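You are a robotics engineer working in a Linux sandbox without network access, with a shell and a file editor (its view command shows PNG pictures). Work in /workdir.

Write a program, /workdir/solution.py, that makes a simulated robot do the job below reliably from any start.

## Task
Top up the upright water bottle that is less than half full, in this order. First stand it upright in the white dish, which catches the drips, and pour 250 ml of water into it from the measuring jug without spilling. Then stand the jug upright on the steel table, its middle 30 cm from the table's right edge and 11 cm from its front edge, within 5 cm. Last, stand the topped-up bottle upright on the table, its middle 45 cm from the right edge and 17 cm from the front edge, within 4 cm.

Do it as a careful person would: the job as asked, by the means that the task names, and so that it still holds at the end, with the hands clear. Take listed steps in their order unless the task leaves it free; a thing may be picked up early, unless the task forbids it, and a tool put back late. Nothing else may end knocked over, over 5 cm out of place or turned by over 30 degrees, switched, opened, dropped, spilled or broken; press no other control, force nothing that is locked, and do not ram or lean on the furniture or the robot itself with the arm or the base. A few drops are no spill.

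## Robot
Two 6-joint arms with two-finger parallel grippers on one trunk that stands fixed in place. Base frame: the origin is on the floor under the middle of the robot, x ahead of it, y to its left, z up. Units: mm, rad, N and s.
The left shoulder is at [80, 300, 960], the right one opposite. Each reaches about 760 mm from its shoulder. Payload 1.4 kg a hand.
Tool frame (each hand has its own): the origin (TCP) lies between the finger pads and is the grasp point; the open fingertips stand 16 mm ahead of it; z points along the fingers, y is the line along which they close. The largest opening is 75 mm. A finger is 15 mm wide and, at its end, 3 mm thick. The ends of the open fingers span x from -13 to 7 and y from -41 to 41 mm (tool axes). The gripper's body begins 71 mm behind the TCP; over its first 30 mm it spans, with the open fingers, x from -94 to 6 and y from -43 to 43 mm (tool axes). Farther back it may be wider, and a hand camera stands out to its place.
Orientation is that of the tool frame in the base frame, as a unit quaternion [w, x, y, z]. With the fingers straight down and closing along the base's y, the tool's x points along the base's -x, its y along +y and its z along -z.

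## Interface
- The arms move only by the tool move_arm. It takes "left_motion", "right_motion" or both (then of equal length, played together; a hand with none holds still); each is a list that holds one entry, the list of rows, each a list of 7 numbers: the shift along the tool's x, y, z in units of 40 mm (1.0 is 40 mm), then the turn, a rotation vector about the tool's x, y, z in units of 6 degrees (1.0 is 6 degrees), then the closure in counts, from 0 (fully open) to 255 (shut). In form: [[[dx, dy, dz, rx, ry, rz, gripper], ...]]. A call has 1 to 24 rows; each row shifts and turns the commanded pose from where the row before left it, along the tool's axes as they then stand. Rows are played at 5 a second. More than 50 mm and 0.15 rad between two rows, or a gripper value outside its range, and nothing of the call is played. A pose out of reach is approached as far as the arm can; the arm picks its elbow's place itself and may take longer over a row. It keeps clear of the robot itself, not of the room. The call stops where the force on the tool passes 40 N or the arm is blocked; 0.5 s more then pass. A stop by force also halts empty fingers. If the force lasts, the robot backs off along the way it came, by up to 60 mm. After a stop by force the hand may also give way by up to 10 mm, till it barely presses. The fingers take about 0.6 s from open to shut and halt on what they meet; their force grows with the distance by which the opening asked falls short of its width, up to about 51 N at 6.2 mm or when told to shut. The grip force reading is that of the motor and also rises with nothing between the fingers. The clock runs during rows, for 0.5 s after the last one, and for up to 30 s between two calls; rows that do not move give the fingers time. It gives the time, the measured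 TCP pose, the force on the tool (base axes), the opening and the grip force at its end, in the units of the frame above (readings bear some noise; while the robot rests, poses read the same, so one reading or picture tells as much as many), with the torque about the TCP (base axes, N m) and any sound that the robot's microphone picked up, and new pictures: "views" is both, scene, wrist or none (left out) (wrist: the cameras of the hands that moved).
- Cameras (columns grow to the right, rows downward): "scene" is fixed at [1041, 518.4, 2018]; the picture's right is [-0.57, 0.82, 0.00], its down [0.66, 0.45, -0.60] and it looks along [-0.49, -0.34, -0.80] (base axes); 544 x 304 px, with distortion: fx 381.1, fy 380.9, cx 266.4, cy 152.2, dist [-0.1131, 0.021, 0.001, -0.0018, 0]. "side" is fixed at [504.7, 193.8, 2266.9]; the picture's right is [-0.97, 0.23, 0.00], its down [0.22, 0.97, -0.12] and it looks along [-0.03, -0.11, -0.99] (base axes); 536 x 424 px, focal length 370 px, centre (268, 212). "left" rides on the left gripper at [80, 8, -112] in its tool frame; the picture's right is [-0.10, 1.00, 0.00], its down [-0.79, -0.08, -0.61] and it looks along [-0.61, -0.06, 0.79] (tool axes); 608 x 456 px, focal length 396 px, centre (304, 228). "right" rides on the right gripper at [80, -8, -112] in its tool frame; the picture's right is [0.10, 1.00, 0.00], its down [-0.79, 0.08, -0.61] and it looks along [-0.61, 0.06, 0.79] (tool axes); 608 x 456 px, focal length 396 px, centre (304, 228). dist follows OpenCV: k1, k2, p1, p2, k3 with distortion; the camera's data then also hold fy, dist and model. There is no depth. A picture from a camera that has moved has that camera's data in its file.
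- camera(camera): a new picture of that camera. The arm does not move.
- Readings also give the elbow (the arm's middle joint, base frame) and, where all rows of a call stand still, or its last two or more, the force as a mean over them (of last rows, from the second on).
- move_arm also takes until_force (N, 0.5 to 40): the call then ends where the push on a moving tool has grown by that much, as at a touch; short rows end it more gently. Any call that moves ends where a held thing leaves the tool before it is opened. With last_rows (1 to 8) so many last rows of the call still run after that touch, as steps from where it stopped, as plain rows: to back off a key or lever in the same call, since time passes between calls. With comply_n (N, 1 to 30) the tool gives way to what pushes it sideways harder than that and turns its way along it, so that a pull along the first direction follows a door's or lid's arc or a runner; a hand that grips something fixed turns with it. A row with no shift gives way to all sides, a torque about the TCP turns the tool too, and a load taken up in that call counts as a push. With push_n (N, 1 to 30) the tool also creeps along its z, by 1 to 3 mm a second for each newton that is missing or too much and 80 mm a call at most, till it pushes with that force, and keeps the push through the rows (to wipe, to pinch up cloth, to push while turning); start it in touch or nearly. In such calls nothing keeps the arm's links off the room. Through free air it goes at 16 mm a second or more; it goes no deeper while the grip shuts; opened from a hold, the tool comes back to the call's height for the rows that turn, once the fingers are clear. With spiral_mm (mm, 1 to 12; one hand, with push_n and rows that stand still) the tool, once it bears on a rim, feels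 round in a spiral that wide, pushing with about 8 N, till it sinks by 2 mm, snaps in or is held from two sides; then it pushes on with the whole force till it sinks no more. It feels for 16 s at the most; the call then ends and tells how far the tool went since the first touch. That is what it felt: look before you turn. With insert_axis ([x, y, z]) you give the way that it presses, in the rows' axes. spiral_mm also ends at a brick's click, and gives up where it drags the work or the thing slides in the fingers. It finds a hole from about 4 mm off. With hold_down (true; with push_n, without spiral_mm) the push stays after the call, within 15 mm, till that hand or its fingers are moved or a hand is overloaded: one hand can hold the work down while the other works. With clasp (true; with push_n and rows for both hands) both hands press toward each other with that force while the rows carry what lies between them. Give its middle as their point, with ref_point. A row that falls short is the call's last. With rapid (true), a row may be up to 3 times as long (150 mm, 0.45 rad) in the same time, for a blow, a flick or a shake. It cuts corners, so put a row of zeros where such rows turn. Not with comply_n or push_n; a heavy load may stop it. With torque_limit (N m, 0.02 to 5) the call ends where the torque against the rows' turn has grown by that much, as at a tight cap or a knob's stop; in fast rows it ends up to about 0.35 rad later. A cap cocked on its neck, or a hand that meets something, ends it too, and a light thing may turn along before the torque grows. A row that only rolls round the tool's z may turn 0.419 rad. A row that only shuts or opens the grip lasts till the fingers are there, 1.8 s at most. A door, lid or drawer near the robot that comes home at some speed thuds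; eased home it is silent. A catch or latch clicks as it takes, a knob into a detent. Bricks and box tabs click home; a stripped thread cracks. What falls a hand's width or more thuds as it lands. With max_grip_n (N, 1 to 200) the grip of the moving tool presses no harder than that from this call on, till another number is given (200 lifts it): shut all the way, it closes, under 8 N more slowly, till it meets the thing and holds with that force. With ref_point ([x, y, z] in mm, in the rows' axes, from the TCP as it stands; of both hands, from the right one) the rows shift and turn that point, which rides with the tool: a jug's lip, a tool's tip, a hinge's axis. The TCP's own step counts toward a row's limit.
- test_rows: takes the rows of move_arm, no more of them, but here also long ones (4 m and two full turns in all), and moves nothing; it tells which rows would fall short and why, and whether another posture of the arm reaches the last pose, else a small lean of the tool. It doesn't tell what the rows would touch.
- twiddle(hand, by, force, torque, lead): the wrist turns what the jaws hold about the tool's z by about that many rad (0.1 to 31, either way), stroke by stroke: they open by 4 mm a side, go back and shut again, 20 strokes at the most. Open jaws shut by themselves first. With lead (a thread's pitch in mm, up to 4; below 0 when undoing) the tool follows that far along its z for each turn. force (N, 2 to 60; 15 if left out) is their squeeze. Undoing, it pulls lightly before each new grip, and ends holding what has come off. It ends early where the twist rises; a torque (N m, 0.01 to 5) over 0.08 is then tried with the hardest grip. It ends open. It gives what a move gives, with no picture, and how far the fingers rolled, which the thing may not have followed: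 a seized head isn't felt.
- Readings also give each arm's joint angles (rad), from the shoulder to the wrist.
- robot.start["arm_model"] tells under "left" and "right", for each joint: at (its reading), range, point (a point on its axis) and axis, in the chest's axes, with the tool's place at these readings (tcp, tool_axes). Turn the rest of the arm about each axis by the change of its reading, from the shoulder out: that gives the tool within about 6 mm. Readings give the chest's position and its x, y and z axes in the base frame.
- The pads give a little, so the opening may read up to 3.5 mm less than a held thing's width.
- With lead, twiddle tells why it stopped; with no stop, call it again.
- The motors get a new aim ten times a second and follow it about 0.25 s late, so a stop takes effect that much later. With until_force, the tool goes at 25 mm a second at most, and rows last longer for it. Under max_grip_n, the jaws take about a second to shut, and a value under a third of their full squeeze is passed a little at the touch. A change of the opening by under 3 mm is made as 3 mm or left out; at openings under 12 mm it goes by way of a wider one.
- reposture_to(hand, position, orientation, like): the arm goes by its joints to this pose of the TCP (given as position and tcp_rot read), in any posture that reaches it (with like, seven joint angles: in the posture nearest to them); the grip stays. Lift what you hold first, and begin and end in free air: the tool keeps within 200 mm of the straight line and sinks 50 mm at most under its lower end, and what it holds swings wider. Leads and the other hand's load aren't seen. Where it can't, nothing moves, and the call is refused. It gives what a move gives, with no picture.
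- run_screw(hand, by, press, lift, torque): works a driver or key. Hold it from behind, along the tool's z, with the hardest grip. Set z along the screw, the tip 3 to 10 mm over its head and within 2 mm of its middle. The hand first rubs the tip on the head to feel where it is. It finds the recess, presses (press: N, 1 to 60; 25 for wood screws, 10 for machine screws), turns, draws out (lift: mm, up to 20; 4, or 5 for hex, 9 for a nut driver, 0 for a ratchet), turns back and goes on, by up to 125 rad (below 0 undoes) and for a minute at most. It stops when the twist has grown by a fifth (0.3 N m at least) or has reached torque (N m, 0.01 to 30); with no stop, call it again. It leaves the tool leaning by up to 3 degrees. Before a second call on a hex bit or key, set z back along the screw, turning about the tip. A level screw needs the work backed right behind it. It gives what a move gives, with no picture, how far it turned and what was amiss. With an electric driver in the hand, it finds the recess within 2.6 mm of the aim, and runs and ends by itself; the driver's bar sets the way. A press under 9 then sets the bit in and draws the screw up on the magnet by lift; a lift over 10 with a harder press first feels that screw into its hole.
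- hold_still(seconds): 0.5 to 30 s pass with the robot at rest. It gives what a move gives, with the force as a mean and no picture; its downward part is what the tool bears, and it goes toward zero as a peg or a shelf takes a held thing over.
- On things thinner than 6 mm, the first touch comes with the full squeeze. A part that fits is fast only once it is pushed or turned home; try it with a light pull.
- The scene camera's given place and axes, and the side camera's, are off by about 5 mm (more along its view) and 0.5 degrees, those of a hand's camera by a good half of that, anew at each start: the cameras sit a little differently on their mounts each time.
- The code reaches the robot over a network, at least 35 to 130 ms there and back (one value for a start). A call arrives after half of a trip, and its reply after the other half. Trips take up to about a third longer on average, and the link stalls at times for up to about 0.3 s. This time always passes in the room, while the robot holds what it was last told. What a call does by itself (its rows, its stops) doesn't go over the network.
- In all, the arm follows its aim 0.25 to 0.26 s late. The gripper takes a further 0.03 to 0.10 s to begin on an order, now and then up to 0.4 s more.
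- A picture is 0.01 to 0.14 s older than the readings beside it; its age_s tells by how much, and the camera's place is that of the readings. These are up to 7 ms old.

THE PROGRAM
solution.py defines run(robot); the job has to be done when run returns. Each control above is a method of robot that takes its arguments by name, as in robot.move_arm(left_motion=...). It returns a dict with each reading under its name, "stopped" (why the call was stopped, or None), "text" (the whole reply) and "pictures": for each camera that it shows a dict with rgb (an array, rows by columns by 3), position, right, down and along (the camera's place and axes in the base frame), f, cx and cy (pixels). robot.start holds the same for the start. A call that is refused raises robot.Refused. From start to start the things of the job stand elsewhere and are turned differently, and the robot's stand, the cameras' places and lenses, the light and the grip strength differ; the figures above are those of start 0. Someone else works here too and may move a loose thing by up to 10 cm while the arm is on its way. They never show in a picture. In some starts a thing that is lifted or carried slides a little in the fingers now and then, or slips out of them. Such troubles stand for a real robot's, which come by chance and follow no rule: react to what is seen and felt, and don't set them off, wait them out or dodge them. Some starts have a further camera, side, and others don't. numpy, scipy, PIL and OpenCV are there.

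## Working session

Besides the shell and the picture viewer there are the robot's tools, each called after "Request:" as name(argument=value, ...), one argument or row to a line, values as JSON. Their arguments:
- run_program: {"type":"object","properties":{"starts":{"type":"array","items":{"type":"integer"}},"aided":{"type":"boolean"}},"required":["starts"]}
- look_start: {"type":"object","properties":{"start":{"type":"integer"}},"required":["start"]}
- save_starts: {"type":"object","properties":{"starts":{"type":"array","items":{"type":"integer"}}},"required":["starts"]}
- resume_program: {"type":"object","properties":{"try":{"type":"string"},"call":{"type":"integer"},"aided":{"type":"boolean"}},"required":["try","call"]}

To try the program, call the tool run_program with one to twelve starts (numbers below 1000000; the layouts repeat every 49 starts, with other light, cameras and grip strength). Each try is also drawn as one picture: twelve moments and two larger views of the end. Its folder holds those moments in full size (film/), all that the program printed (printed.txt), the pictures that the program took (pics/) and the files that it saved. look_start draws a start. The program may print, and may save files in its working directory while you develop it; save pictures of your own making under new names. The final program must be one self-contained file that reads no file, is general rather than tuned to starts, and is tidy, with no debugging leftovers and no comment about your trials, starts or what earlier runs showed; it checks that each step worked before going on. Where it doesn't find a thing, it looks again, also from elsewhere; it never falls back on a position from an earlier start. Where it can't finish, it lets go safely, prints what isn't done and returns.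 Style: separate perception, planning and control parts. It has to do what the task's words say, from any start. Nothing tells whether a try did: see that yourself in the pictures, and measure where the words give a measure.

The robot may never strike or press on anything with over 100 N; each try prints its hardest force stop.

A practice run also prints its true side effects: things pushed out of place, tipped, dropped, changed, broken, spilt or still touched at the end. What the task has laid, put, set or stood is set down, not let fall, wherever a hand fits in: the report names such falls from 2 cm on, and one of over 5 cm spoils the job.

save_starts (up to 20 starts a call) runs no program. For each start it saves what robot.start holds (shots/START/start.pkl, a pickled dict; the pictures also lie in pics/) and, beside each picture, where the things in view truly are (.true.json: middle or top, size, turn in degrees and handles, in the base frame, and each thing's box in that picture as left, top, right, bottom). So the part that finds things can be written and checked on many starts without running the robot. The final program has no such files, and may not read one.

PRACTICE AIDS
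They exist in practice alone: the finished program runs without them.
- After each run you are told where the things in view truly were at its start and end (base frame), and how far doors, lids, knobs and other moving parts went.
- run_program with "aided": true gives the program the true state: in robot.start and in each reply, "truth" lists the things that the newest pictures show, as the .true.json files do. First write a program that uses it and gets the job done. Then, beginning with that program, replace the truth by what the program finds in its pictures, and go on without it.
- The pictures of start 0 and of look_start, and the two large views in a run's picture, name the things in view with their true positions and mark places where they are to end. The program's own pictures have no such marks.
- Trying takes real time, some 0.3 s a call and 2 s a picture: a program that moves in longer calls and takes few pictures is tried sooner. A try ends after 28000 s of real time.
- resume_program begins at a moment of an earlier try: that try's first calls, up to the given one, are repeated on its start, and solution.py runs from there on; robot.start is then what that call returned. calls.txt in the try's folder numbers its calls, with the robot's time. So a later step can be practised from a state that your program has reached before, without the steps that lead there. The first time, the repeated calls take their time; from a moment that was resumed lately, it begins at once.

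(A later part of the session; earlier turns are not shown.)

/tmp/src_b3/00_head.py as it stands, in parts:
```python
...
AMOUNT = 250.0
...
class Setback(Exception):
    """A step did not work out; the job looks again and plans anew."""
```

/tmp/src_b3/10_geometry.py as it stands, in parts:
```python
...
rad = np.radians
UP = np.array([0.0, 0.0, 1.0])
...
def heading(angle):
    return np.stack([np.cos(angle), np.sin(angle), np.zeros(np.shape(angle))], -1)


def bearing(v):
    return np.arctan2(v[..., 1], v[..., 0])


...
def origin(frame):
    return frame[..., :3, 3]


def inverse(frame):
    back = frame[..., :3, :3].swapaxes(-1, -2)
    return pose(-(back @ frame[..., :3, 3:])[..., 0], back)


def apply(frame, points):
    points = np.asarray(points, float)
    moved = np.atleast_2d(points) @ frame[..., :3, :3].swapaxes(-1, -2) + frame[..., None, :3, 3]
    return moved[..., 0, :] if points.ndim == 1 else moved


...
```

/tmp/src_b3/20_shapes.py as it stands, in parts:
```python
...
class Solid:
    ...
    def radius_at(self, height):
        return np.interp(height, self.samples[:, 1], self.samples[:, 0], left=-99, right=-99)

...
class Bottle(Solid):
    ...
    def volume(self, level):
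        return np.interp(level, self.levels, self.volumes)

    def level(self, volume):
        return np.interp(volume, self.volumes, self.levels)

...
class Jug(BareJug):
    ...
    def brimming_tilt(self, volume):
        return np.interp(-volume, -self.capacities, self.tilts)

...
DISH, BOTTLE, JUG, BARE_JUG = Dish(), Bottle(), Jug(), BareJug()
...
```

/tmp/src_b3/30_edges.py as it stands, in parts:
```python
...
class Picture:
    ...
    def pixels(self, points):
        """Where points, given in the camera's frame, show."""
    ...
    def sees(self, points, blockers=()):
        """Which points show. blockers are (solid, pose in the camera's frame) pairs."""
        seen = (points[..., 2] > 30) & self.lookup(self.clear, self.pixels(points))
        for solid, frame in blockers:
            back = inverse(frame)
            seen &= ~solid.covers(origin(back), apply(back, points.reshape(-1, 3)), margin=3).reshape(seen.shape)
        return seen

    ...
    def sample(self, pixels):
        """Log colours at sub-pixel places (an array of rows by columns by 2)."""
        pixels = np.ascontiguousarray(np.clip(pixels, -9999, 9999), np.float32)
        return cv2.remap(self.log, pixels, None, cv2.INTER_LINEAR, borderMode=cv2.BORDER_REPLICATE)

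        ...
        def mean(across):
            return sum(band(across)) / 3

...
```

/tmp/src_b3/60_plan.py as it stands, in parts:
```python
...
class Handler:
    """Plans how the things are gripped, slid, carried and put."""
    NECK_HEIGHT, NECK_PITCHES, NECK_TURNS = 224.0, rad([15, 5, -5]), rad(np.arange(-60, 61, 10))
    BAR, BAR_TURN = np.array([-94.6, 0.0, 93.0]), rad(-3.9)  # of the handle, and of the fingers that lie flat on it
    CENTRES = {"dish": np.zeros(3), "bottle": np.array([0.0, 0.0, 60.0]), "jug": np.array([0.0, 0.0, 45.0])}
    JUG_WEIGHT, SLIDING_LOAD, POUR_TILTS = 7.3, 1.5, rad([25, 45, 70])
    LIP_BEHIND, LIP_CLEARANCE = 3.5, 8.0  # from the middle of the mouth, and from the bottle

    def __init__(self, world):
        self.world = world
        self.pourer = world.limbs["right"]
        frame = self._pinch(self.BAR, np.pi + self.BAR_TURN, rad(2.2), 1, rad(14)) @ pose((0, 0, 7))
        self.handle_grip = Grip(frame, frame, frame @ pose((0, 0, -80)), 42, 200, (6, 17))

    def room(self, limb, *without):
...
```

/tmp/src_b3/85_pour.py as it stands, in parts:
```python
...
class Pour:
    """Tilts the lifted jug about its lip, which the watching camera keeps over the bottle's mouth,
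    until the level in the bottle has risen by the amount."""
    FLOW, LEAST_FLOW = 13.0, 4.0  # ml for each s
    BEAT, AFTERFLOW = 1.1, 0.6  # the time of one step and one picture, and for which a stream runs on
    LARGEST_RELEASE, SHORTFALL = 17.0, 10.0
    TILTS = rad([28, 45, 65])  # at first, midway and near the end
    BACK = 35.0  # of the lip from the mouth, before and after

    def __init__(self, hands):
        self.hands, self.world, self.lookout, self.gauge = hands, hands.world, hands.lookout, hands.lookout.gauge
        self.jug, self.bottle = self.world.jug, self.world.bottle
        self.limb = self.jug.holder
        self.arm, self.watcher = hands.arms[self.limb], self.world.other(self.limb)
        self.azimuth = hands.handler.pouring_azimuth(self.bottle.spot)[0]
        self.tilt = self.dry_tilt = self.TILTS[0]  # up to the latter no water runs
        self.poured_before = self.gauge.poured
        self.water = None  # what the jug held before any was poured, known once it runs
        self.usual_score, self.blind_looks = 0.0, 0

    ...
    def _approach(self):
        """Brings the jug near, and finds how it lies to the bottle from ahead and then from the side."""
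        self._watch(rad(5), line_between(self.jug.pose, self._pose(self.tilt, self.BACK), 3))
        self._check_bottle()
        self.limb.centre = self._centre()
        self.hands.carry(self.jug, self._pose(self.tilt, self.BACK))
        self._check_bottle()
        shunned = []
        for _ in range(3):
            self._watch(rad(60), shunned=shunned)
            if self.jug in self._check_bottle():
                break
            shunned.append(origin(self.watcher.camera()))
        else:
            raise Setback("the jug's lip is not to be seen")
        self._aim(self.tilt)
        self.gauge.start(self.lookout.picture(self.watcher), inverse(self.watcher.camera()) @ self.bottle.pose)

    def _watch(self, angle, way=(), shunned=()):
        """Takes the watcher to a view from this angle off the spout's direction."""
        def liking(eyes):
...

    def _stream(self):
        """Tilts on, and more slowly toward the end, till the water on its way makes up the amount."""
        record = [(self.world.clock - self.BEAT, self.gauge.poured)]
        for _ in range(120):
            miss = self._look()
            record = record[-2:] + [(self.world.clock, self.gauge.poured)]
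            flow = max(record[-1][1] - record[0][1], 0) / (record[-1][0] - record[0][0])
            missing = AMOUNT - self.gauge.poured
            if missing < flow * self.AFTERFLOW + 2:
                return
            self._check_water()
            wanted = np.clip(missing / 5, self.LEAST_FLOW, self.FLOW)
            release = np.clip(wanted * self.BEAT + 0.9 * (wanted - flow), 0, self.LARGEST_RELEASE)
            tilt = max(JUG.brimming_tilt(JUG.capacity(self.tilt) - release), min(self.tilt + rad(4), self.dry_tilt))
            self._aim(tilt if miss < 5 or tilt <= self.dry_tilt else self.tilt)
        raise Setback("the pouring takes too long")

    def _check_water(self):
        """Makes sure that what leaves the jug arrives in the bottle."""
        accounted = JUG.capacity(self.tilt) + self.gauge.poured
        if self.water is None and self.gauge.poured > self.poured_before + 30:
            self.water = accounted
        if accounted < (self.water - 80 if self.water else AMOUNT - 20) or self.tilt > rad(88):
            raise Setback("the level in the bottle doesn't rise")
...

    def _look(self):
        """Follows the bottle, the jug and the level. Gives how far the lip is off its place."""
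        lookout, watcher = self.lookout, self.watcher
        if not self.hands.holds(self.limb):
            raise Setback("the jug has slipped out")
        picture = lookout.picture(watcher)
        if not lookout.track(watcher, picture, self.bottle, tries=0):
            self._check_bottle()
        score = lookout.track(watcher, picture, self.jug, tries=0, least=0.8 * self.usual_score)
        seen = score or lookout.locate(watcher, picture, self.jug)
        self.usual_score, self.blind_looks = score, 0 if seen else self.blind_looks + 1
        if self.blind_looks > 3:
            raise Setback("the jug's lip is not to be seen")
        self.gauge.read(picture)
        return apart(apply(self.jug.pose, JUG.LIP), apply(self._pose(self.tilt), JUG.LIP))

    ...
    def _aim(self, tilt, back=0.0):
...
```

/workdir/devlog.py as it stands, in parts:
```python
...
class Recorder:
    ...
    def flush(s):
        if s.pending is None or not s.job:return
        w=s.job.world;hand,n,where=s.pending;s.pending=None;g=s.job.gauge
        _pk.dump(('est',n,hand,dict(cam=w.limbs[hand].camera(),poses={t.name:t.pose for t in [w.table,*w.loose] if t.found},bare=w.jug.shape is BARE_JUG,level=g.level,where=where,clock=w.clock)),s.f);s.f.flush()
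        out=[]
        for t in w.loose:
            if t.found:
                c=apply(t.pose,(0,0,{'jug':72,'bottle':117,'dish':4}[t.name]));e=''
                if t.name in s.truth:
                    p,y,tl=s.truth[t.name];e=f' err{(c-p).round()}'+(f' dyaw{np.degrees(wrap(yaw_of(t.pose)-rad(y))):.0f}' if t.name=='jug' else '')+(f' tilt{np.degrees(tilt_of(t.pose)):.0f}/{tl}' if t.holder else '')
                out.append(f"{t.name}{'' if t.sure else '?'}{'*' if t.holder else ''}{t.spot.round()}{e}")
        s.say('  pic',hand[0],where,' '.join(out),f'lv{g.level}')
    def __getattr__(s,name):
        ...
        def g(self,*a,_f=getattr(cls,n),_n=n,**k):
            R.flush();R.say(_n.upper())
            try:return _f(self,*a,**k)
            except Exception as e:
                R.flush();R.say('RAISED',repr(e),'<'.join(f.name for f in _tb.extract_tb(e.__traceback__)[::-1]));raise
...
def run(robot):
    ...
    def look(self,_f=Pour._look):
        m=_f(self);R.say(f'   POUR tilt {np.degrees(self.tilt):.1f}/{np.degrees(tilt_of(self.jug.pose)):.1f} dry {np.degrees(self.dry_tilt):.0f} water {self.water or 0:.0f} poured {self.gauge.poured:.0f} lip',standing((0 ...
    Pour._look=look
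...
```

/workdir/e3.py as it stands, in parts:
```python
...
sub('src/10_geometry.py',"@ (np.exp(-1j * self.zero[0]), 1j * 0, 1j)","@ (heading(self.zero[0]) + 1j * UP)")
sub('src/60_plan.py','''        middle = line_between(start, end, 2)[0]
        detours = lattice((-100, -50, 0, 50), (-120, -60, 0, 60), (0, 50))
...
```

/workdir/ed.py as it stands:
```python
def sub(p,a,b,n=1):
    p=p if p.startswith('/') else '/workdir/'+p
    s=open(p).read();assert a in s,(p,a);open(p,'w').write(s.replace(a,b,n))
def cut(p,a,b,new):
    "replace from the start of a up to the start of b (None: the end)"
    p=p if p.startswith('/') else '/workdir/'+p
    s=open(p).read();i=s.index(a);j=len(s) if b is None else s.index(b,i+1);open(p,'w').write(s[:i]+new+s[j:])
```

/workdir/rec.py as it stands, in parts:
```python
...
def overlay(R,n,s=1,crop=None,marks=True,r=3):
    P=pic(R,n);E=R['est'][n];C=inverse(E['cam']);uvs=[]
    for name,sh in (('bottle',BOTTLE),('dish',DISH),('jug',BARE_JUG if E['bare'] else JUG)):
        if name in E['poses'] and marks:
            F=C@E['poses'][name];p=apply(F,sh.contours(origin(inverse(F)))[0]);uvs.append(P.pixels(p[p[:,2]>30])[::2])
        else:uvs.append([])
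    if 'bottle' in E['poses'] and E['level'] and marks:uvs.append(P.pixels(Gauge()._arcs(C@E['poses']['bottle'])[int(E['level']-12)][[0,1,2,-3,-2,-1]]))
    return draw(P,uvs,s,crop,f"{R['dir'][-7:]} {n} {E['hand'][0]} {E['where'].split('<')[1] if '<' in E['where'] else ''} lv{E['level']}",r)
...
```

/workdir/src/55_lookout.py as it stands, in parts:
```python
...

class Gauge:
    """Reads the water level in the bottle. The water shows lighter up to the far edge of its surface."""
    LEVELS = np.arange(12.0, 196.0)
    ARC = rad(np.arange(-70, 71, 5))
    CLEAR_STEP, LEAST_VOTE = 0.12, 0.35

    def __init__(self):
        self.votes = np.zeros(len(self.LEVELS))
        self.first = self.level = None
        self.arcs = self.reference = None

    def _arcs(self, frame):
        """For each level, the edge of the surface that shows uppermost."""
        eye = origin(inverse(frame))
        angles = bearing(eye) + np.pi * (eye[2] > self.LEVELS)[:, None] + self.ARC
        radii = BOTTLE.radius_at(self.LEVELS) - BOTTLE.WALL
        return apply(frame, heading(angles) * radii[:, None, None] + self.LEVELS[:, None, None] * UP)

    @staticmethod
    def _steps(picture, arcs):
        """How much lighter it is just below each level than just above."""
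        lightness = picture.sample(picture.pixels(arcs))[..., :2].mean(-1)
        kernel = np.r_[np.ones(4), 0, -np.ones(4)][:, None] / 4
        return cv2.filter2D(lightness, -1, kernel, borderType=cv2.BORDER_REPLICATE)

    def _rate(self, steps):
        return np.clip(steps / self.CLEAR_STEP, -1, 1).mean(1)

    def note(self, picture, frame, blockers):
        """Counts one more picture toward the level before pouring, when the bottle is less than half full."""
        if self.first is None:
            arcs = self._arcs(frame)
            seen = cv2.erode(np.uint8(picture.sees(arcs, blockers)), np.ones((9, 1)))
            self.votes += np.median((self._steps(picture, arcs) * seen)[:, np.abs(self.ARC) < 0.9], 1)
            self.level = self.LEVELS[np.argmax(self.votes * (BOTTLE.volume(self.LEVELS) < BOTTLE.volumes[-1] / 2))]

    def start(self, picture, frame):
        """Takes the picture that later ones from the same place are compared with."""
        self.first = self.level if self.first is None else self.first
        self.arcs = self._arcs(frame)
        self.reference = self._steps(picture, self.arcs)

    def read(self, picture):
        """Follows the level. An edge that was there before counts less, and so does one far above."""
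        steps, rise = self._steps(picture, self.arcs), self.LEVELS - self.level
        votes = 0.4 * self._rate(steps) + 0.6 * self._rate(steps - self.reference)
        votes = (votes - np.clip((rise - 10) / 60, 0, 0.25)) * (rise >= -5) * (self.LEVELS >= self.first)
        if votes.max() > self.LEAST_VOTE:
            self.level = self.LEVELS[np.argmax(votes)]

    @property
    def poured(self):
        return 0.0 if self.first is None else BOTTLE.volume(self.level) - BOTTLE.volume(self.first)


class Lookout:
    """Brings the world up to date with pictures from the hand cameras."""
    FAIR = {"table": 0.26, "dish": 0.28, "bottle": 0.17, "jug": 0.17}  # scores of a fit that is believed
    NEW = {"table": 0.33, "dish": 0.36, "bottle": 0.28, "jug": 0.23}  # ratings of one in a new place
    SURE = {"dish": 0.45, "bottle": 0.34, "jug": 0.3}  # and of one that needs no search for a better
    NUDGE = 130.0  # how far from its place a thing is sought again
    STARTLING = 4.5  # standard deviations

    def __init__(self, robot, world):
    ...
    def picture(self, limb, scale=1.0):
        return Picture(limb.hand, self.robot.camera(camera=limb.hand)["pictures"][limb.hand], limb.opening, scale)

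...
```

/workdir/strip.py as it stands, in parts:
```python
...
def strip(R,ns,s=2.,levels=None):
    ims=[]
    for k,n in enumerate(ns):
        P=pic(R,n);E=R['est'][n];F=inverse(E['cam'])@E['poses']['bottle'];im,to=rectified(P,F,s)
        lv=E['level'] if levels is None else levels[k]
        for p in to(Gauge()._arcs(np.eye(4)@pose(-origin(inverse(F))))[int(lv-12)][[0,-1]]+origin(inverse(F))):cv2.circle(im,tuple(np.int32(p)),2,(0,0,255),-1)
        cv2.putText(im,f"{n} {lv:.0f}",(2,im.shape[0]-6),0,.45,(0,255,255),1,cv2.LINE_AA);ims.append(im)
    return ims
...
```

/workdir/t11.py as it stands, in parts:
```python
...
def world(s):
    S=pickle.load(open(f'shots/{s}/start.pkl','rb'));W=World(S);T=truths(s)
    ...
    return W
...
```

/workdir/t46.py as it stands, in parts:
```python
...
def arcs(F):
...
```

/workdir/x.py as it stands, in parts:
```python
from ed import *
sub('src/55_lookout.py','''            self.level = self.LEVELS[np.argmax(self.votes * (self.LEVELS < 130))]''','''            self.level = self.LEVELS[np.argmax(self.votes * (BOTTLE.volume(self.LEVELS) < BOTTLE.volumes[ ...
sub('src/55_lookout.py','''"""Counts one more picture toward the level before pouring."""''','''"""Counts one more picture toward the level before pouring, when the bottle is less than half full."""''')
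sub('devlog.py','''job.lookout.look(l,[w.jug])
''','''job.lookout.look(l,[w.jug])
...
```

```bash
cd /workdir
cat > /tmp/e.py <<'E'
from ed import *
p='src/55_lookout.py'
cut(p,'class Gauge:','class Lookout:','''class Gauge:
    """Reads the water level in the bottle, whose surface shows lighter than what lies above and below it."""
    LEVELS = np.arange(12.0, 196.0)
    ARC = rad(np.r_[-70:71:5, 120:241:12])  # round the surface, from where it shows uppermost
    CLEAR_STEP = 0.12

    def __init__(self):
        self.first_votes = np.zeros(len(self.LEVELS))
        self.first = self.level = None
        self.edges = self.reference = None

    def _edges(self, frame):
        """For each level, points on the edge of the surface."""
        eye = origin(inverse(frame))
        angles = bearing(eye) + np.pi * (eye[2] > self.LEVELS)[:, None] + self.ARC
        radii = BOTTLE.radius_at(self.LEVELS) - BOTTLE.WALL
        return apply(frame, heading(angles) * radii[:, None, None] + self.LEVELS[:, None, None] * UP)

    def _steps(self, picture, edges):
        """How much lighter it is just inside each level's surface than just outside."""
        lightness = picture.sample(picture.pixels(edges))[..., :2].mean(-1)
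        kernel = np.r_[np.ones(4), 0, -np.ones(4)][:, None] / 4
        return cv2.filter2D(lightness, -1, kernel, borderType=cv2.BORDER_REPLICATE) * np.sign(np.cos(self.ARC))

    def note(self, picture, frame, blockers):
        """Counts one more picture toward the level before pouring, when the bottle is less than half full."""
        if self.first is None:
            edges = self._edges(frame)
            seen = cv2.erode(np.uint8(picture.sees(edges, blockers)), np.ones((9, 1)))
            self.first_votes += np.median((self._steps(picture, edges) * seen)[:, np.abs(self.ARC) < 0.9], 1)
            low = BOTTLE.volume(self.LEVELS) < BOTTLE.volumes[-1] / 2
            self.level = self.LEVELS[np.argmax(self.first_votes * low)]

    def start(self, picture, frame):
        """Takes the picture that later ones from the same place are compared with."""
        self.first = self.level if self.first is None else self.first
        self.edges = self._edges(frame)
        self.reference = self._steps(picture, self.edges)

    def votes(self, picture, levels):
        """How well these levels agree with the picture, up to 1. An edge that was there before counts less."""
        steps = self._steps(picture, self.edges)
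        plain, new = (np.clip(each / self.CLEAR_STEP, -1, 1).mean(1) for each in (steps, steps - self.reference))
        return np.interp(levels, self.LEVELS, 0.4 * plain + 0.6 * new, right=0)

    @property
    def poured(self):
        return 0.0 if self.first is None else BOTTLE.volume(self.level) - BOTTLE.volume(self.first)


class Transfer:
    """Follows the water from the jug to the bottle. What stands above the lip drains off at a known rate,
    so each guess at what the jug held gives a course of the level. The pictures choose among the guesses."""
    GUESSES = np.arange(950.0, 0.0, -2.0)
    CHANGE_COSTS = 0.025 * np.abs(GUESSES - GUESSES[:, None])  # in votes, of going over to another guess
    DRAIN_TIME, FAINT_VOTE = 3.6, 0.1

    def __init__(self, gauge, clock):
        self.gauge, self.clock, self.volume = gauge, clock, BOTTLE.volume(gauge.level)
        self.amounts, self.scores = np.zeros((2, len(self.GUESSES)))
        self.held = self.moved = self.flow = 0.0  # by the best guess
        self.faint_looks = 0  # in a row

    def follow(self, picture, tilt, clock):
        heads = np.maximum(self.GUESSES - self.amounts - JUG.capacity(tilt), 0)
        lasting = np.exp((self.clock - clock) / self.DRAIN_TIME)
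        self.amounts, self.clock = self.amounts + heads * (1 - lasting), clock
        levels = BOTTLE.level(self.volume + self.amounts)
        votes = self.gauge.votes(picture, levels)
        votes = np.where(self.amounts > 0, votes, np.maximum(votes, self.FAINT_VOTE))
        self.scores = (self.scores - self.CHANGE_COSTS).max(1) + votes
        best = np.argmax(self.scores)
        self.held, self.moved, self.gauge.level = self.GUESSES[best], self.amounts[best], levels[best]
        self.flow = heads[best] * lasting / self.DRAIN_TIME
        self.faint_looks = self.faint_looks + 1 if votes[best] < self.FAINT_VOTE else 0


''')
p='src/85_pour.py'
sub(p,'''    FLOW, LEAST_FLOW = 13.0, 4.0  # ml for each s
    BEAT, AFTERFLOW = 1.1, 0.6  # the time of one step and one picture, and for which a stream runs on
    LARGEST_RELEASE, SHORTFALL = 17.0, 10.0
''','''    RELEASE, LAST_HEAD = 19.0, 24.0  # what one step of the tilt brings above the lip, and what is to stay there
    AFTERFLOW, SHORTFALL = 0.8, 10.0  # how long before the amount is reached the tilt is taken back; ml
''')
sub(p,'''        self.tilt = self.dry_tilt = self.TILTS[0]  # up to the latter no water runs
        self.poured_before = self.gauge.poured
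        self.water = None  # what the jug held before any was poured, known once it runs
''','''        self.tilt, self.transfer = self.TILTS[0], None
        self.wanted = AMOUNT - self.gauge.poured
''')
sub(p,'''@ self.bottle.pose)

    def _watch''','''@ self.bottle.pose)
        self.transfer = Transfer(self.gauge, self.world.clock)

    def _watch''')
cut(p,'    def _stream(self):','    def _look(self):','''    def _stream(self):
        """Tilts on, while the lip is in its place, till the water on its way makes up the amount."""
        transfer, most_held = self.transfer, 0.0
        for _ in range(120):
            miss = self._look()
            if transfer.moved + transfer.flow * self.AFTERFLOW > self.wanted:
                return
            most_held = max(most_held, transfer.held) if transfer.moved > 80 else 0.0
            if transfer.faint_looks > 5 or transfer.held < max(most_held - 80, self.wanted - 20):
                raise Setback("the level in the bottle doesn't rise")
            capacity = JUG.capacity(self.tilt)
            kept = np.clip(transfer.held - self.wanted - self.LAST_HEAD, capacity - self.RELEASE, capacity)
            self._aim(JUG.brimming_tilt(kept) if miss < 5 else self.tilt)
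        raise Setback("the pouring takes too long")

    def _pause(self):
        """Ends the stream, lets the last drops fall and reads the calm level."""
        self._aim(self.tilt - rad(7))
        for _ in range(2):
            self._aim(self.tilt)
            self._look()

''')
sub(p,"self.gauge.read(picture)","self.transfer.follow(picture, self.tilt, self.world.clock)")
sub('src/60_plan.py','LIP_BEHIND, LIP_CLEARANCE = 3.5, 8.0','LIP_BEHIND, LIP_CLEARANCE = 3.0, 5.0')
sub('devlog.py',"dry {np.degrees(self.dry_tilt):.0f} water {self.water or 0:.0f}","dry {self.transfer.faint_looks} water {self.transfer.held:.0f}")
sub('devlog.py',"poured {self.gauge.poured:.0f} lip","poured {self.gauge.poured:.0f} flow {self.transfer.flow:.1f} lip")
sub('devlog.py',"f'lv{g.level}'","f'lv{g.level or 0:.0f}'")
E
python3 - < /tmp/e.py; sed -i 's/Gauge()._arcs/Gauge()._edges/; s/\[\[0,1,2,-3,-2,-1\]\]/[[0,1,2,26,27,28]]/; s/\[\[0,-1\]\]/[[0,28]]/' rec.py strip.py; cat mock2.py; cat src/70_arm.py
```

```text
"offline mock: soft arms, grasping, dish drag, pouring, crude renderer"
from dev import *
import traceback,io,contextlib
class Obj:
    def __init__(s,name,shape,frame): s.name,s.shape,s.frame,s.holder,s.rel,s.mode=name,shape,frame,None,None,None
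class Mock:
    class Refused(Exception): pass
    def __init__(s,n,nudge=False,slide=False,slip=False,save=None):
        s.rng=np.random.default_rng(n);s.start=pickle.load(open(f'/workdir/shots/{n%49}/start.pkl','rb'));T=truths(n)
        s.L={h:Limb(h,s.start,None) for h in HANDS};s.cmd={};s.closure={h:0. for h in HANDS};s.clock=0.;s.calls=0;s.pics=0;s.save=save
        for h,l in s.L.items():
            l.error=l.error+np.linalg.cholesky(Limb.SPREAD)@s.rng.normal(size=24)*.9;s.cmd[h]=l.posture.copy()
        s.table=T['table'];s.dish,s.bottle,s.jug=Obj('dish',DISH,T['dish']),Obj('bottle',BOTTLE,T['bottle']),Obj('jug',JUG,T['jug'])
        s.things=[s.dish,s.bottle,s.jug];s.home=origin(s.dish.frame).copy()
        s.vj=s.rng.uniform(480,700);s.vb=s.vb0=BOTTLE.volume(74);s.air=[];s.spill=0;s.flow=0;s.cpu=time.process_time();s.cpusum=0
        s.notes={};s.nudge=s.rng.uniform(3,60) if nudge else None;s.slide=slide;s.slip=s.rng.uniform(1,25) if slip else None;s.heldtime=0
        s.bias=s.rng.normal(size=3)*.004
        s.bg=cv2.resize(s.rng.uniform(70,120,(12,16,1)).astype(np.float32).repeat(3,2),(608,456),interpolation=cv2.INTER_CUBIC)
        s.noise=s.rng.normal(size=(500,650,3)).astype(np.float32)*2.5
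    def note(s,k,v,worse=max):
        old=s.notes.get(k);s.notes[k]=(round(float(v),1),round(s.clock)) if old is None or worse(old[0],v)!=old[0] else old
    def weight(s,o): return {'dish':0,'jug':1.7+s.vj*WATER_WEIGHT,'bottle':.25+s.vb*WATER_WEIGHT}[o.name]
    def floor(s,o): return 894 if o is s.bottle and apart(origin(o.frame),origin(s.dish.frame))<40 else 890
    def held(s,h): return next((o for o in s.things if o.holder==h),None)
    def step(s,dt):
        s.clock+=dt
        for h,l in s.L.items():
            o=s.held(h);fr=np.array([.006,.008,.008,.02,.02,.02])
            def at(w):
                q=l.posture
                for _ in range(2):
                    want=s.cmd[h]-w*l.chain.sag(q,l.centre);q=np.clip(l.posture,want-fr,want+fr)
                return q
            if o is None or o.mode=='rim':
                l.weight=0;l.posture=at(min(s.weight(o)*.2,1.5) if o else 0)
                if o:
                    F=l.tool()@o.rel;p=apply(F,o.pt);F=standing((0,0,890),yaw_of(F));o.frame=shifted(F,(p-apply(F,o.pt))*(1,1,0));s.note('rim z err',abs(p[2]-890-o.pt[2]))
            else:
                c=Handler.CENTRES[o.name]+((25*tilt_of(o.frame),0,0) if o is s.jug else 0);l.centre=apply(o.rel,c);W=s.weight(o)
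                def low(w):
                    l.weight=w;F=l.tool(at(w))@o.rel;return F[2,3]-s.floor(o)
                w=W
                if low(W)<0:
                    a,b=-60,W
                    for _ in range(12):
                        w=(a+b)/2
                        if low(w)<0:b=w
                        else:a=w
                    s.note('press '+o.name,-w)
                l.weight=w;l.posture=at(w);o.frame=l.tool()@o.rel
                if w==W:
                    s.heldtime+=dt
                    if s.slide and s.rng.random()<dt/12:
                        o.rel=nudged(o.rel,np.linalg.cholesky(Thing.slide(type('x',(),{'frame':o.rel}),1.5)+1e-9*np.eye(6))@s.rng.normal(size=6));print(f'   [slide {o.name} {s.clock:.0f}]')
                    if s.slip and s.heldtime>s.slip and o.frame[2,3]<960 and (o is s.jug or not 40<apart(origin(o.frame),origin(s.dish.frame))<95):
                        s.slip=None;print(f'   [slip {o.name} {s.clock:.0f}]');s.release(o);l.opening=0
            # fingers
            want=75*(1-s.closure[h]/255);o=s.held(h)
            if o and want>l.opening+1:s.release(o);o=None
            if not o:
                l.opening=float(np.clip(want,l.opening-90*dt,l.opening+125*dt))
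                if want<5:s.grasp(h)
        b,d=origin(s.bottle.frame),origin(s.dish.frame)
        if b[2]<930:
            g=apart(b,d)
            if 22<g<50: s.dish.frame=shifted(s.dish.frame,unit((b-d)*(1,1,0))*(g-22));s.note('dish pulled',g-22)
            elif 50<=g<88: s.note('HIT bottle-dish',min(g-50,88-g))
        for o in s.things[1:]:
            for p in s.things:
                if p is not o and not(o is s.bottle and p is s.dish):
                    g=p.shape.distance(apply(inverse(p.frame)@o.frame,JUG.wall[:,::6].reshape(-1,3) if o is s.jug else o.shape.skin)).min()+(3 if o.frame[2,3]>1000 or p.frame[2,3]>1000 else 0)
                    if g<0:s.note(f'HIT {o.name}-{p.name}',-g)
        bl={h:l.balls() for h,l in s.L.items()};s.near=[h for h,l in s.L.items() if l.opening<45]
        for h,B in bl.items():
            for p in s.things:
                g=(p.shape.distance(apply(inverse(p.frame),B.centres))-B.radii)[6 if p is s.dish and h in s.near else 0 if p is s.dish else 6:].min()
                if g<0:s.note(f'HIT {h}-{p.name}',-g)
            bx=Room.FURNITURE+origin(s.table);e=B.centres[:,None];g=(box_distance(np.maximum(bx[:,0]-e,e-bx[:,1]))-B.radii[:,None]).min(0)
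            if g.min()<0:s.note(f'HIT {h}-box{np.argmin(g)}',-g.min())
        g=(pair_distances(bl['left'].centres,bl['right'].centres)-bl['right'].radii-bl['left'].radii[:,None]).min()
        if g<0:s.note('HIT arms',-g)
        # water
        F=s.jug.frame;head=max(s.vj-JUG.capacity(tilt_of(F))-15,0);s.flow=17*(head/60)**2;out=min(s.flow*dt,head);s.vj-=out
        if out>.01:
            hit=apply(F,JUG.LIP)+heading(yaw_of(F))*(1+s.flow*.2);m=apply(s.bottle.frame,BOTTLE.MOUTH);off=apart(hit,m)
            s.note('stream off',off);s.note('flow',s.flow);s.note('lip low',hit[2]-m[2],min);s.note('lip high',hit[2]-m[2])
            share=np.clip((13.5-off)/6,0,1);s.air.append((s.clock+.25,out*share));s.spill+=out*(1-share)
        s.vb+=sum(v for t,v in s.air if t<=s.clock);s.air=[a for a in s.air if a[0]>s.clock]
        if s.nudge and s.clock>s.nudge:
            o=s.things[s.rng.integers(3)];F=shifted(o.frame,heading(s.rng.uniform(0,7))*s.rng.uniform(40,100));rel=origin(F)-origin(s.table)
            free=all(p is o or apart(origin(F),origin(p.frame))>150 and apart(origin(o.frame),origin(p.frame))>40 for p in s.things) and 60<rel[0]<230 and rel[1]>170
            free=free and all((o.shape.distance(apply(inverse(G),B.centres))-B.radii).min()>30 for B in bl.values() for G in (F,o.frame))
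            if free and not o.holder:
                o.frame=F;s.nudge=None;print(f'   [nudge {o.name} {s.clock:.0f}]')
                if o is s.dish:s.home=origin(F).copy()
    def grasp(s,h):
        l=s.L[h];T=l.tool();rim=[p for p in JUG.rim[0]-UP*5]
        for o,mode,pts,w in [(s.bottle,'neck',np.outer(np.arange(214,233,2),UP),24),(s.jug,'bar',JUG.bar[0],10),(s.jug,'rim',np.array(rim),7),(s.dish,'rim',circle(57,33,80)[0],5)]:
            if l.opening>w:continue
            P=apply(inverse(T)@o.frame,pts);ok=(np.abs(P[:,0]+3)<10)&(P[:,2]<(12 if mode!='neck' else 8))&(P[:,2]>-30)&(np.abs(P[:,1])<(36 if mode=='neck' else 18))
            if ok.any() and not o.holder and l.opening>w-20:
                k=np.argmin(np.where(ok,norm(P*(1,.1,.3)),1e9));s.note('grasp off '+mode,abs(P[k,1]))
                o.rel=shifted(inverse(T)@o.frame,(0,-P[k,1],0));o.holder,o.mode,o.pt=h,mode,pts[k];l.opening=w;l.centre=apply(o.rel,Handler.CENTRES[o.name])
                if mode!='neck':
                    want=bearing(pts[k])+np.pi if mode=='rim' else rad(-3.9);turn=wrap(2*(bearing(T[:3,1])-yaw_of(o.frame)-want))/2
                    s.note('swing '+o.name,abs(np.degrees(turn)));p=apply(T@o.rel,pts[k]);o.rel=inverse(T)@standing(p,turn)@shifted(T@o.rel,-p)
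                if mode=='bar':o.rel=pose(axes=rotation((rad(s.rng.normal()*.5),0,rad(s.rng.normal()*2))))@o.rel
                return
    def release(s,o):
        s.note('fall '+o.name,o.frame[2,3]-s.floor(o));s.note('tilt at release',np.degrees(tilt_of(o.frame)))
        o.frame=standing((*origin(o.frame)[:2],s.floor(o)),yaw_of(o.frame));o.holder=None
    def begin(s):
        dt=time.process_time()-s.cpu;s.cpusum+=dt;s.calls+=1
        assert s.calls<1500
        for _ in range(int(np.ceil((dt+.09)/.4))):s.step((dt+.09)/np.ceil((dt+.09)/.4))
    def reply(s,stopped=None):
        r={'clock':s.clock,'stopped':stopped,'text':''}
        for h,l in s.L.items():
            r[h+'_joint angles']=np.insert(l.posture,2,0).tolist();r[h+'_gripper_width']=l.opening;r[h+'_force']=[0,0,0];r[h+'_finger_force']=25*bool(s.held(h))
        s.cpu=time.process_time();return r
    def ik(s,h,T):
        c=s.L[h].chain;q=s.cmd[h].copy()
        for _ in range(12):
            tool,points,axes=c.forward(q);st=step_between(tool,T);e=np.r_[tool[:3,:3]@st[:3],200*tool[:3,:3]@st[3:]]
            if norm(e)<.01:break
            J=np.concatenate([np.cross(axes,origin(tool)-points),200*axes],-1);q=q+np.linalg.solve(J@J.T+4*np.eye(6),J@e)
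        if norm(e)>3 or c.margin(q)<-.01:s.note('short '+h,max(norm(e),-c.margin(q)*300))
        s.note('sing '+h,abs(np.sin(q[4])),min);s.note('wristrad '+h,apart(points[3],points[0]),min)
        return np.clip(q,c.low-.2,c.high)
    def move_arm(s,max_grip_n=None,views=None,**kw):
        s.begin()
        for h in HANDS:
            for row in kw.get(h+'_motion',[[]])[0]:
                row=np.array(row);assert len(kw[h+'_motion'][0])<=24 and 0<=row[6]<=255
                if norm(row[:3])*40>50 or norm(row[3:6])*rad(6)>.15:print('REFUSED',row);raise s.Refused('row too long')
                s.cmd[h]=s.ik(h,nudged(s.L[h].chain.forward(s.cmd[h])[0],row[:6]*np.repeat([40,rad(6)],3)));s.closure[h]=row[6];s.step(.2)
        s.step(.25);s.step(.25)
        for h,l in s.L.items():s.note('lead at rows',norm(origin(l.chain.forward(s.cmd[h])[0])-origin(l.chain.forward(l.posture)[0])))
        return s.reply()
    def reposture_to(s,hand,position,orientation,like):
        s.begin();a=s.cmd[hand];b=np.array(like)[Chain.JOINTS]
        for k in (.33,.67,1,1):s.cmd[hand]=a+(b-a)*k;s.step(.2)
        return s.reply()
    def camera(s,camera):
        s.begin();s.pics+=1;l=s.L[camera];d=dict(s.start['pictures'][camera]);d['rgb']=s.render(l)
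        F=l.chain.forward(l.posture)[0]@l.mount;d.update(position=origin(F),right=F[:3,0],down=F[:3,1],along=F[:3,2])
        if s.save:cv2.imwrite(f'{s.save}/{s.pics:03d}_{camera}.png',d['rgb'][:,:,::-1])
        s.cpu=time.process_time();return {'pictures':{camera:d}}
    def render(s,l):
        C=inverse(l.camera());im=s.bg.copy();P=l.lens
        def px(F,p):
            c=apply(C@F,np.array(p,float));return np.int32(np.clip(P.pixels(c[c[:,2]>25]),-3000,3000)*8)
        def mask(polys,hull=True):
            m=np.zeros((456,608),np.uint8)
            for p in polys:
                if len(p)>2:cv2.fillPoly(m,[cv2.convexHull(p) if hull else p],255,cv2.LINE_AA,3)
            return cv2.erode(m,np.ones((2,2)))//2+cv2.erode(m,np.ones((2,2)),anchor=(0,0))//2
        def blend(m,col,a=1.):
            x,y,w,h=cv2.boundingRect(m);k=m[y:y+h,x:x+w,None]*np.float32(a/255);v=im[y:y+h,x:x+w];v+=(np.float32(col)-v)*k
        def line(p,col,closed=False):
            m=np.zeros((456,608),np.uint8);cv2.polylines(m,[p],closed,255,1,cv2.LINE_AA,3);blend(m,col)
        blend(mask([px(s.table,lattice(np.linspace(0,600,20),np.linspace(0,1300,30)))]),(125,122,120))
        for pts,_,k in TABLE.lines[:2]:line(px(s.table,pts),(230,230,225))
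        eye=origin(l.camera());order=sorted(s.things,key=lambda o:-apart(origin(o.frame),eye)-(50 if o is s.dish else 0))
        for o in order:
            F=o.frame
            if o is s.dish:
                blend(mask([px(F,np.r_[circle(50.7,0,40)[0],circle(58.5,38,40)[0]])]),(160,156,140));blend(mask([px(F,circle(61.2,40,60)[0])]),(225,220,200))
            elif o is s.bottle:
                S=np.r_[BOTTLE.samples[:-1:2],[(12.6,232.5)]];rings=[circle(r,z,24)[0] for r,z in S]
                blend(mask([px(F,np.r_[a,b]) for a,b in zip(rings,rings[1:])]),(30,70,125),.85)
                lv=BOTTLE.level(s.vb)+s.rng.normal()*min(s.flow/8,2);zs=np.linspace(3,lv,14);rings=[circle(BOTTLE.radius_at(z)-.6,z,24)[0] for z in zs]
                blend(mask([px(F,np.r_[a,b]) for a,b in zip(rings,rings[1:])]),(58,100,140),.9)
                if apart(origin(F),origin(s.dish.frame))<40:
                    a=bearing(apply(inverse(s.dish.frame),eye))+np.linspace(-1,1,20)
                    blend(mask([px(s.dish.frame,np.r_[heading(a)*50.7,heading(a[::-1])*58.5+UP*38])],False),(160,156,140))
            else:
                W=JUG.wall[:,::4];rings=[circle(50.6,1.7,60)[0],W[8],W[16],W[19],W[22],JUG.rim[0]]
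                blend(mask([px(F,np.r_[a,b]) for a,b in zip(rings,rings[1:])]),(185,185,178),.33);line(px(F,JUG.rim[0]),(200,200,195),True)
                e=apply(inverse(F),eye);p,_,r=JUG.bar_sides(e);vis=~JUG.covers(e,p,0)
                blend(mask([px(F,[p[k]+r[k],p[k]-r[k],p[k+1]+r[k+1],p[k+1]-r[k+1]]) for k in range(len(p)-1) if vis[k]]),(195,195,188),.55)
        o=next(x for x in s.L.values() if x is not l);B=o.balls();c=apply(C,B.centres);m=np.zeros((456,608),np.uint8)
        near=min(norm(origin(t.frame)-eye) for t in s.things)
        for p,r in zip(c,B.radii):
            if p[2]>r and norm(p)<near+60:cv2.circle(m,tuple(int(v) for v in np.clip(P.pixels(p),-3000,3000)),int(.7*r*P.focal[0]/p[2]),255,-1)
        blend(m,(45,45,45));blend(cv2.erode(np.uint8(~P._clear_pixels(l.opening))*255,np.ones((15,15))),(40,40,40))
        a,b=s.rng.integers(40,size=2);return np.uint8(np.clip(im+s.noise[a:a+456,b:b+608],0,255))
    def result(s):
        t=origin(s.table);j=apart(apply(s.jug.frame,(-14.7,0,0)),t+JUG_GOAL);j2=apart(origin(s.jug.frame),t+JUG_GOAL);b=apart(origin(s.bottle.frame),t+BOTTLE_GOAL);d=apart(origin(s.dish.frame),s.home)
        ok=max(j,j2)<50 and b<40 and d<50 and abs(s.vb-s.vb0-250)<25 and s.spill<5 and not any(o.holder for o in s.things)
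        return f"{'OK  ' if ok else 'FAIL'} in {s.vb-s.vb0:.0f} spill {s.spill:.0f} jug {j:.0f}/{j2:.0f} bottle {b:.0f} dish {d:.0f}/{np.degrees(yaw_of(s.dish.frame)):.0f} t {s.clock:.0f} cpu {s.cpusum:.0f} calls {s.calls} pics {s.pics}"
def trace(cls,names,M):
    for n in names:
        f=cls.__dict__[n];f=getattr(f,'orig',f)
        def g(self,*a,_f=f,_n=n,**k):
            print(f'  {M.clock:6.1f} {_n}');return _f(self,*a,**k)
        g.orig=f;g.__name__=n;setattr(cls,n,g)
if __name__=='__main__':
    opts={a:True for a in sys.argv[1:] if a in('nudge','slide','slip')};V='-v' in sys.argv
    for n in [int(a) for a in sys.argv[1:] if a.isdigit()]:
        if 'save' in sys.argv:os.system('rm -rf /tmp/mp;mkdir -p /tmp/mp');opts['save']='/tmp/mp'
        M=Mock(n,**opts);t=time.time()
        if V:
            trace(Job,'find_table find_things stand_bottle_in_dish stand_bottle_on_table move_dish turn_jug take_jug pour stand_jug'.split(),M);trace(Pour,['_stream','_pause'],M)
        try:run(M)
        except Exception:traceback.print_exc(limit=-5,file=sys.stdout)
        print(n,M.result(),f'({time.time()-t:.0f}s)');print('    ',' '.join(f'{k}={v[0]}@{v[1]}' for k,v in M.notes.items() if V or k.startswith(('HIT','short','stream')) or k.startswith(('fall','press','grasp')) and v[0]>6),flush=True)
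# ======================================================================================
# Control: the motion of one soft arm
# ======================================================================================

Pace = namedtuple("Pace", "shift turn")  # for each row
BRISK, STEADY, GENTLE = Pace(42, 0.13), Pace(18, 0.07), Pace(9, 0.04)
LADEN, STRIDING = Pace(24, 0.07), Pace(90, 0.3)  # for each reposture


class Arm:
    """Leads a limb through wanted postures. Its command runs ahead of them by the sag under the
    load and by a trim that makes up for friction."""
    LARGEST_LEAD = 38.0  # move_arm takes a command far ahead of the tool for a blocked arm

    def __init__(self, robot, world, limb):
        self.robot, self.world, self.limb = robot, world, limb
        self.goal = self.command = limb.posture
        self.trim = np.zeros(6)
        self.closure = 0.0
        self.adrift = False  # after a stop, the robot's own command is not known

    def follow(self, postures, pace, weight=None):
        """Goes through the postures, while the borne weight changes evenly to the given one."""
        limb, chain = self.limb, self.limb.chain
        weights = np.linspace(limb.weight, limb.weight if weight is None else weight, len(postures) + 1)[1:]
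        if weights[-1] < limb.weight:
            trims = self.trim * (weights / limb.weight)[:, None]
        else:
            trims = np.tile(self.trim, (len(postures), 1))
        commands = postures + weights[:, None] * chain.sag(postures, limb.centre) + trims
        commands = np.r_[[self.command], np.clip(commands, chain.low, chain.high - 0.01)]
        leads = norm(origin(chain.forward(commands[1:])[0]) - origin(chain.forward(postures)[0]))
        by_rows = max(leads.max(), self.world.other(limb).lead) < self.LARGEST_LEAD
        if self.adrift:
            self.adrift = False
            self._reposture(self.command)
        self.goal, self.trim, limb.weight, limb.lead = postures[-1], trims[-1], weights[-1], leads[-1]
        if by_rows:
            self._play(self._spaced(commands, pace, ease=True))
        else:
            for command in self._spaced(commands, LADEN if limb.weight else STRIDING, ease=False)[1:]:
                self._reposture(command)

    def move(self, tools, pace, weight=None):
        """Takes the tool on straight lines through these true poses."""
        corners = np.r_[[self.limb.tool(self.goal)], np.reshape(tools, (-1, 4, 4))]
        count = int(norm(np.diff(origin(corners), axis=0)).max() / 20) + 2
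        before, self.limb.weight = self.limb.weight, self.limb.weight if weight is None else weight
        postures, misses = self.limb.solve(line_between(corners[:-1], corners[1:], count).reshape(-1, 4, 4))
        self.limb.weight = before
        if misses.max() > 8 or self.limb.chain.margin(postures).min() < -0.2:
            raise Setback(f"the {self.limb.hand} hand can't get there")
        self.follow(postures, pace, weight)

    def travel(self, postures):
        self.trim = np.zeros(6)
        self.follow(postures, BRISK)

    def miss(self, point=(0, 0, 0)):
        """How far a point of the tool lies off its wanted place."""
        return apply(self.limb.tool(), point) - apply(self.limb.tool(self.goal), point)

    def take_up(self, share):
        """Adds a share of the joints' lag to the trim."""
        self.trim = np.clip(self.trim + share * (self.goal - self.limb.posture), -0.12, 0.12)

    def settle(self, tolerance, point=(0, 0, 0), rounds=3):
        for _ in range(rounds):
            if norm(self.miss(point)) < tolerance:
                return
            self.take_up(0.7)
            self.follow(self.goal[None], STEADY)

    def open(self, width, wait=True):
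        self.closure = 255 * (1 - width / 75)
        if wait:
            self._play(np.array([self.command] * 3))

    def shut(self, force):
        self.closure = 255.0
        self._play(np.array([self.command] * 6), max_grip_n=force)

    def _spaced(self, commands, pace, ease):
        """The way through the commands, cut into steps that keep the pace."""
        def at(places):
            return np.stack([np.interp(places, np.arange(len(commands)), joint) for joint in commands.T], 1)

        places = np.linspace(0, len(commands) - 1, 40 + 4 * len(commands))
        tools = self.limb.chain.forward(at(places))[0]
        steps = step_between(tools[:-1], tools[1:])
        effort = np.r_[0, np.cumsum(np.maximum(norm(steps[:, :3]) / pace.shift, norm(steps[:, 3:]) / pace.turn) + 1e-9)]
        count = int(np.ceil(effort[-1]))
        sizes = np.r_[0.5, np.ones(count - 1), 0.5] if ease and effort[-1] > 0.5 else np.ones(count)
        return at(np.interp(np.r_[0, np.cumsum(sizes)] * effort[-1] / sizes.sum(), effort, places))

    def _play(self, commands, **options):
        tools = self.limb.chain.forward(commands)[0]
        rows = step_between(tools[:-1], tools[1:]) / np.repeat([40, rad(6)], 3)
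        rows = np.c_[rows, np.full(len(rows), self.closure)].tolist()
        for first in range(0, len(rows), 24):
            motion = {self.limb.hand + "_motion": [rows[first:first + 24]]}
            self._done(self.robot.move_arm(**motion, **options), commands[min(first + 24, len(rows))])

    def _reposture(self, command):
        tool = self.limb.chain.forward(command)[0]
        self._done(self.robot.reposture_to(
            hand=self.limb.hand, position=origin(tool).tolist(), like=np.insert(command, 2, 0).tolist(),
            orientation=np.roll(Rotation.from_matrix(tool[:3, :3]).as_quat(), 1).tolist()), command)

    def _done(self, reply, command):
        self.world.read(reply)
        self.command = command
        if reply["stopped"]:
            self.goal = self.command = self.limb.posture
            self.trim, self.limb.lead, self.adrift = np.zeros(6), 0.0, True
            raise Setback(f"the {self.limb.hand} arm stopped: {reply['stopped']}")
```

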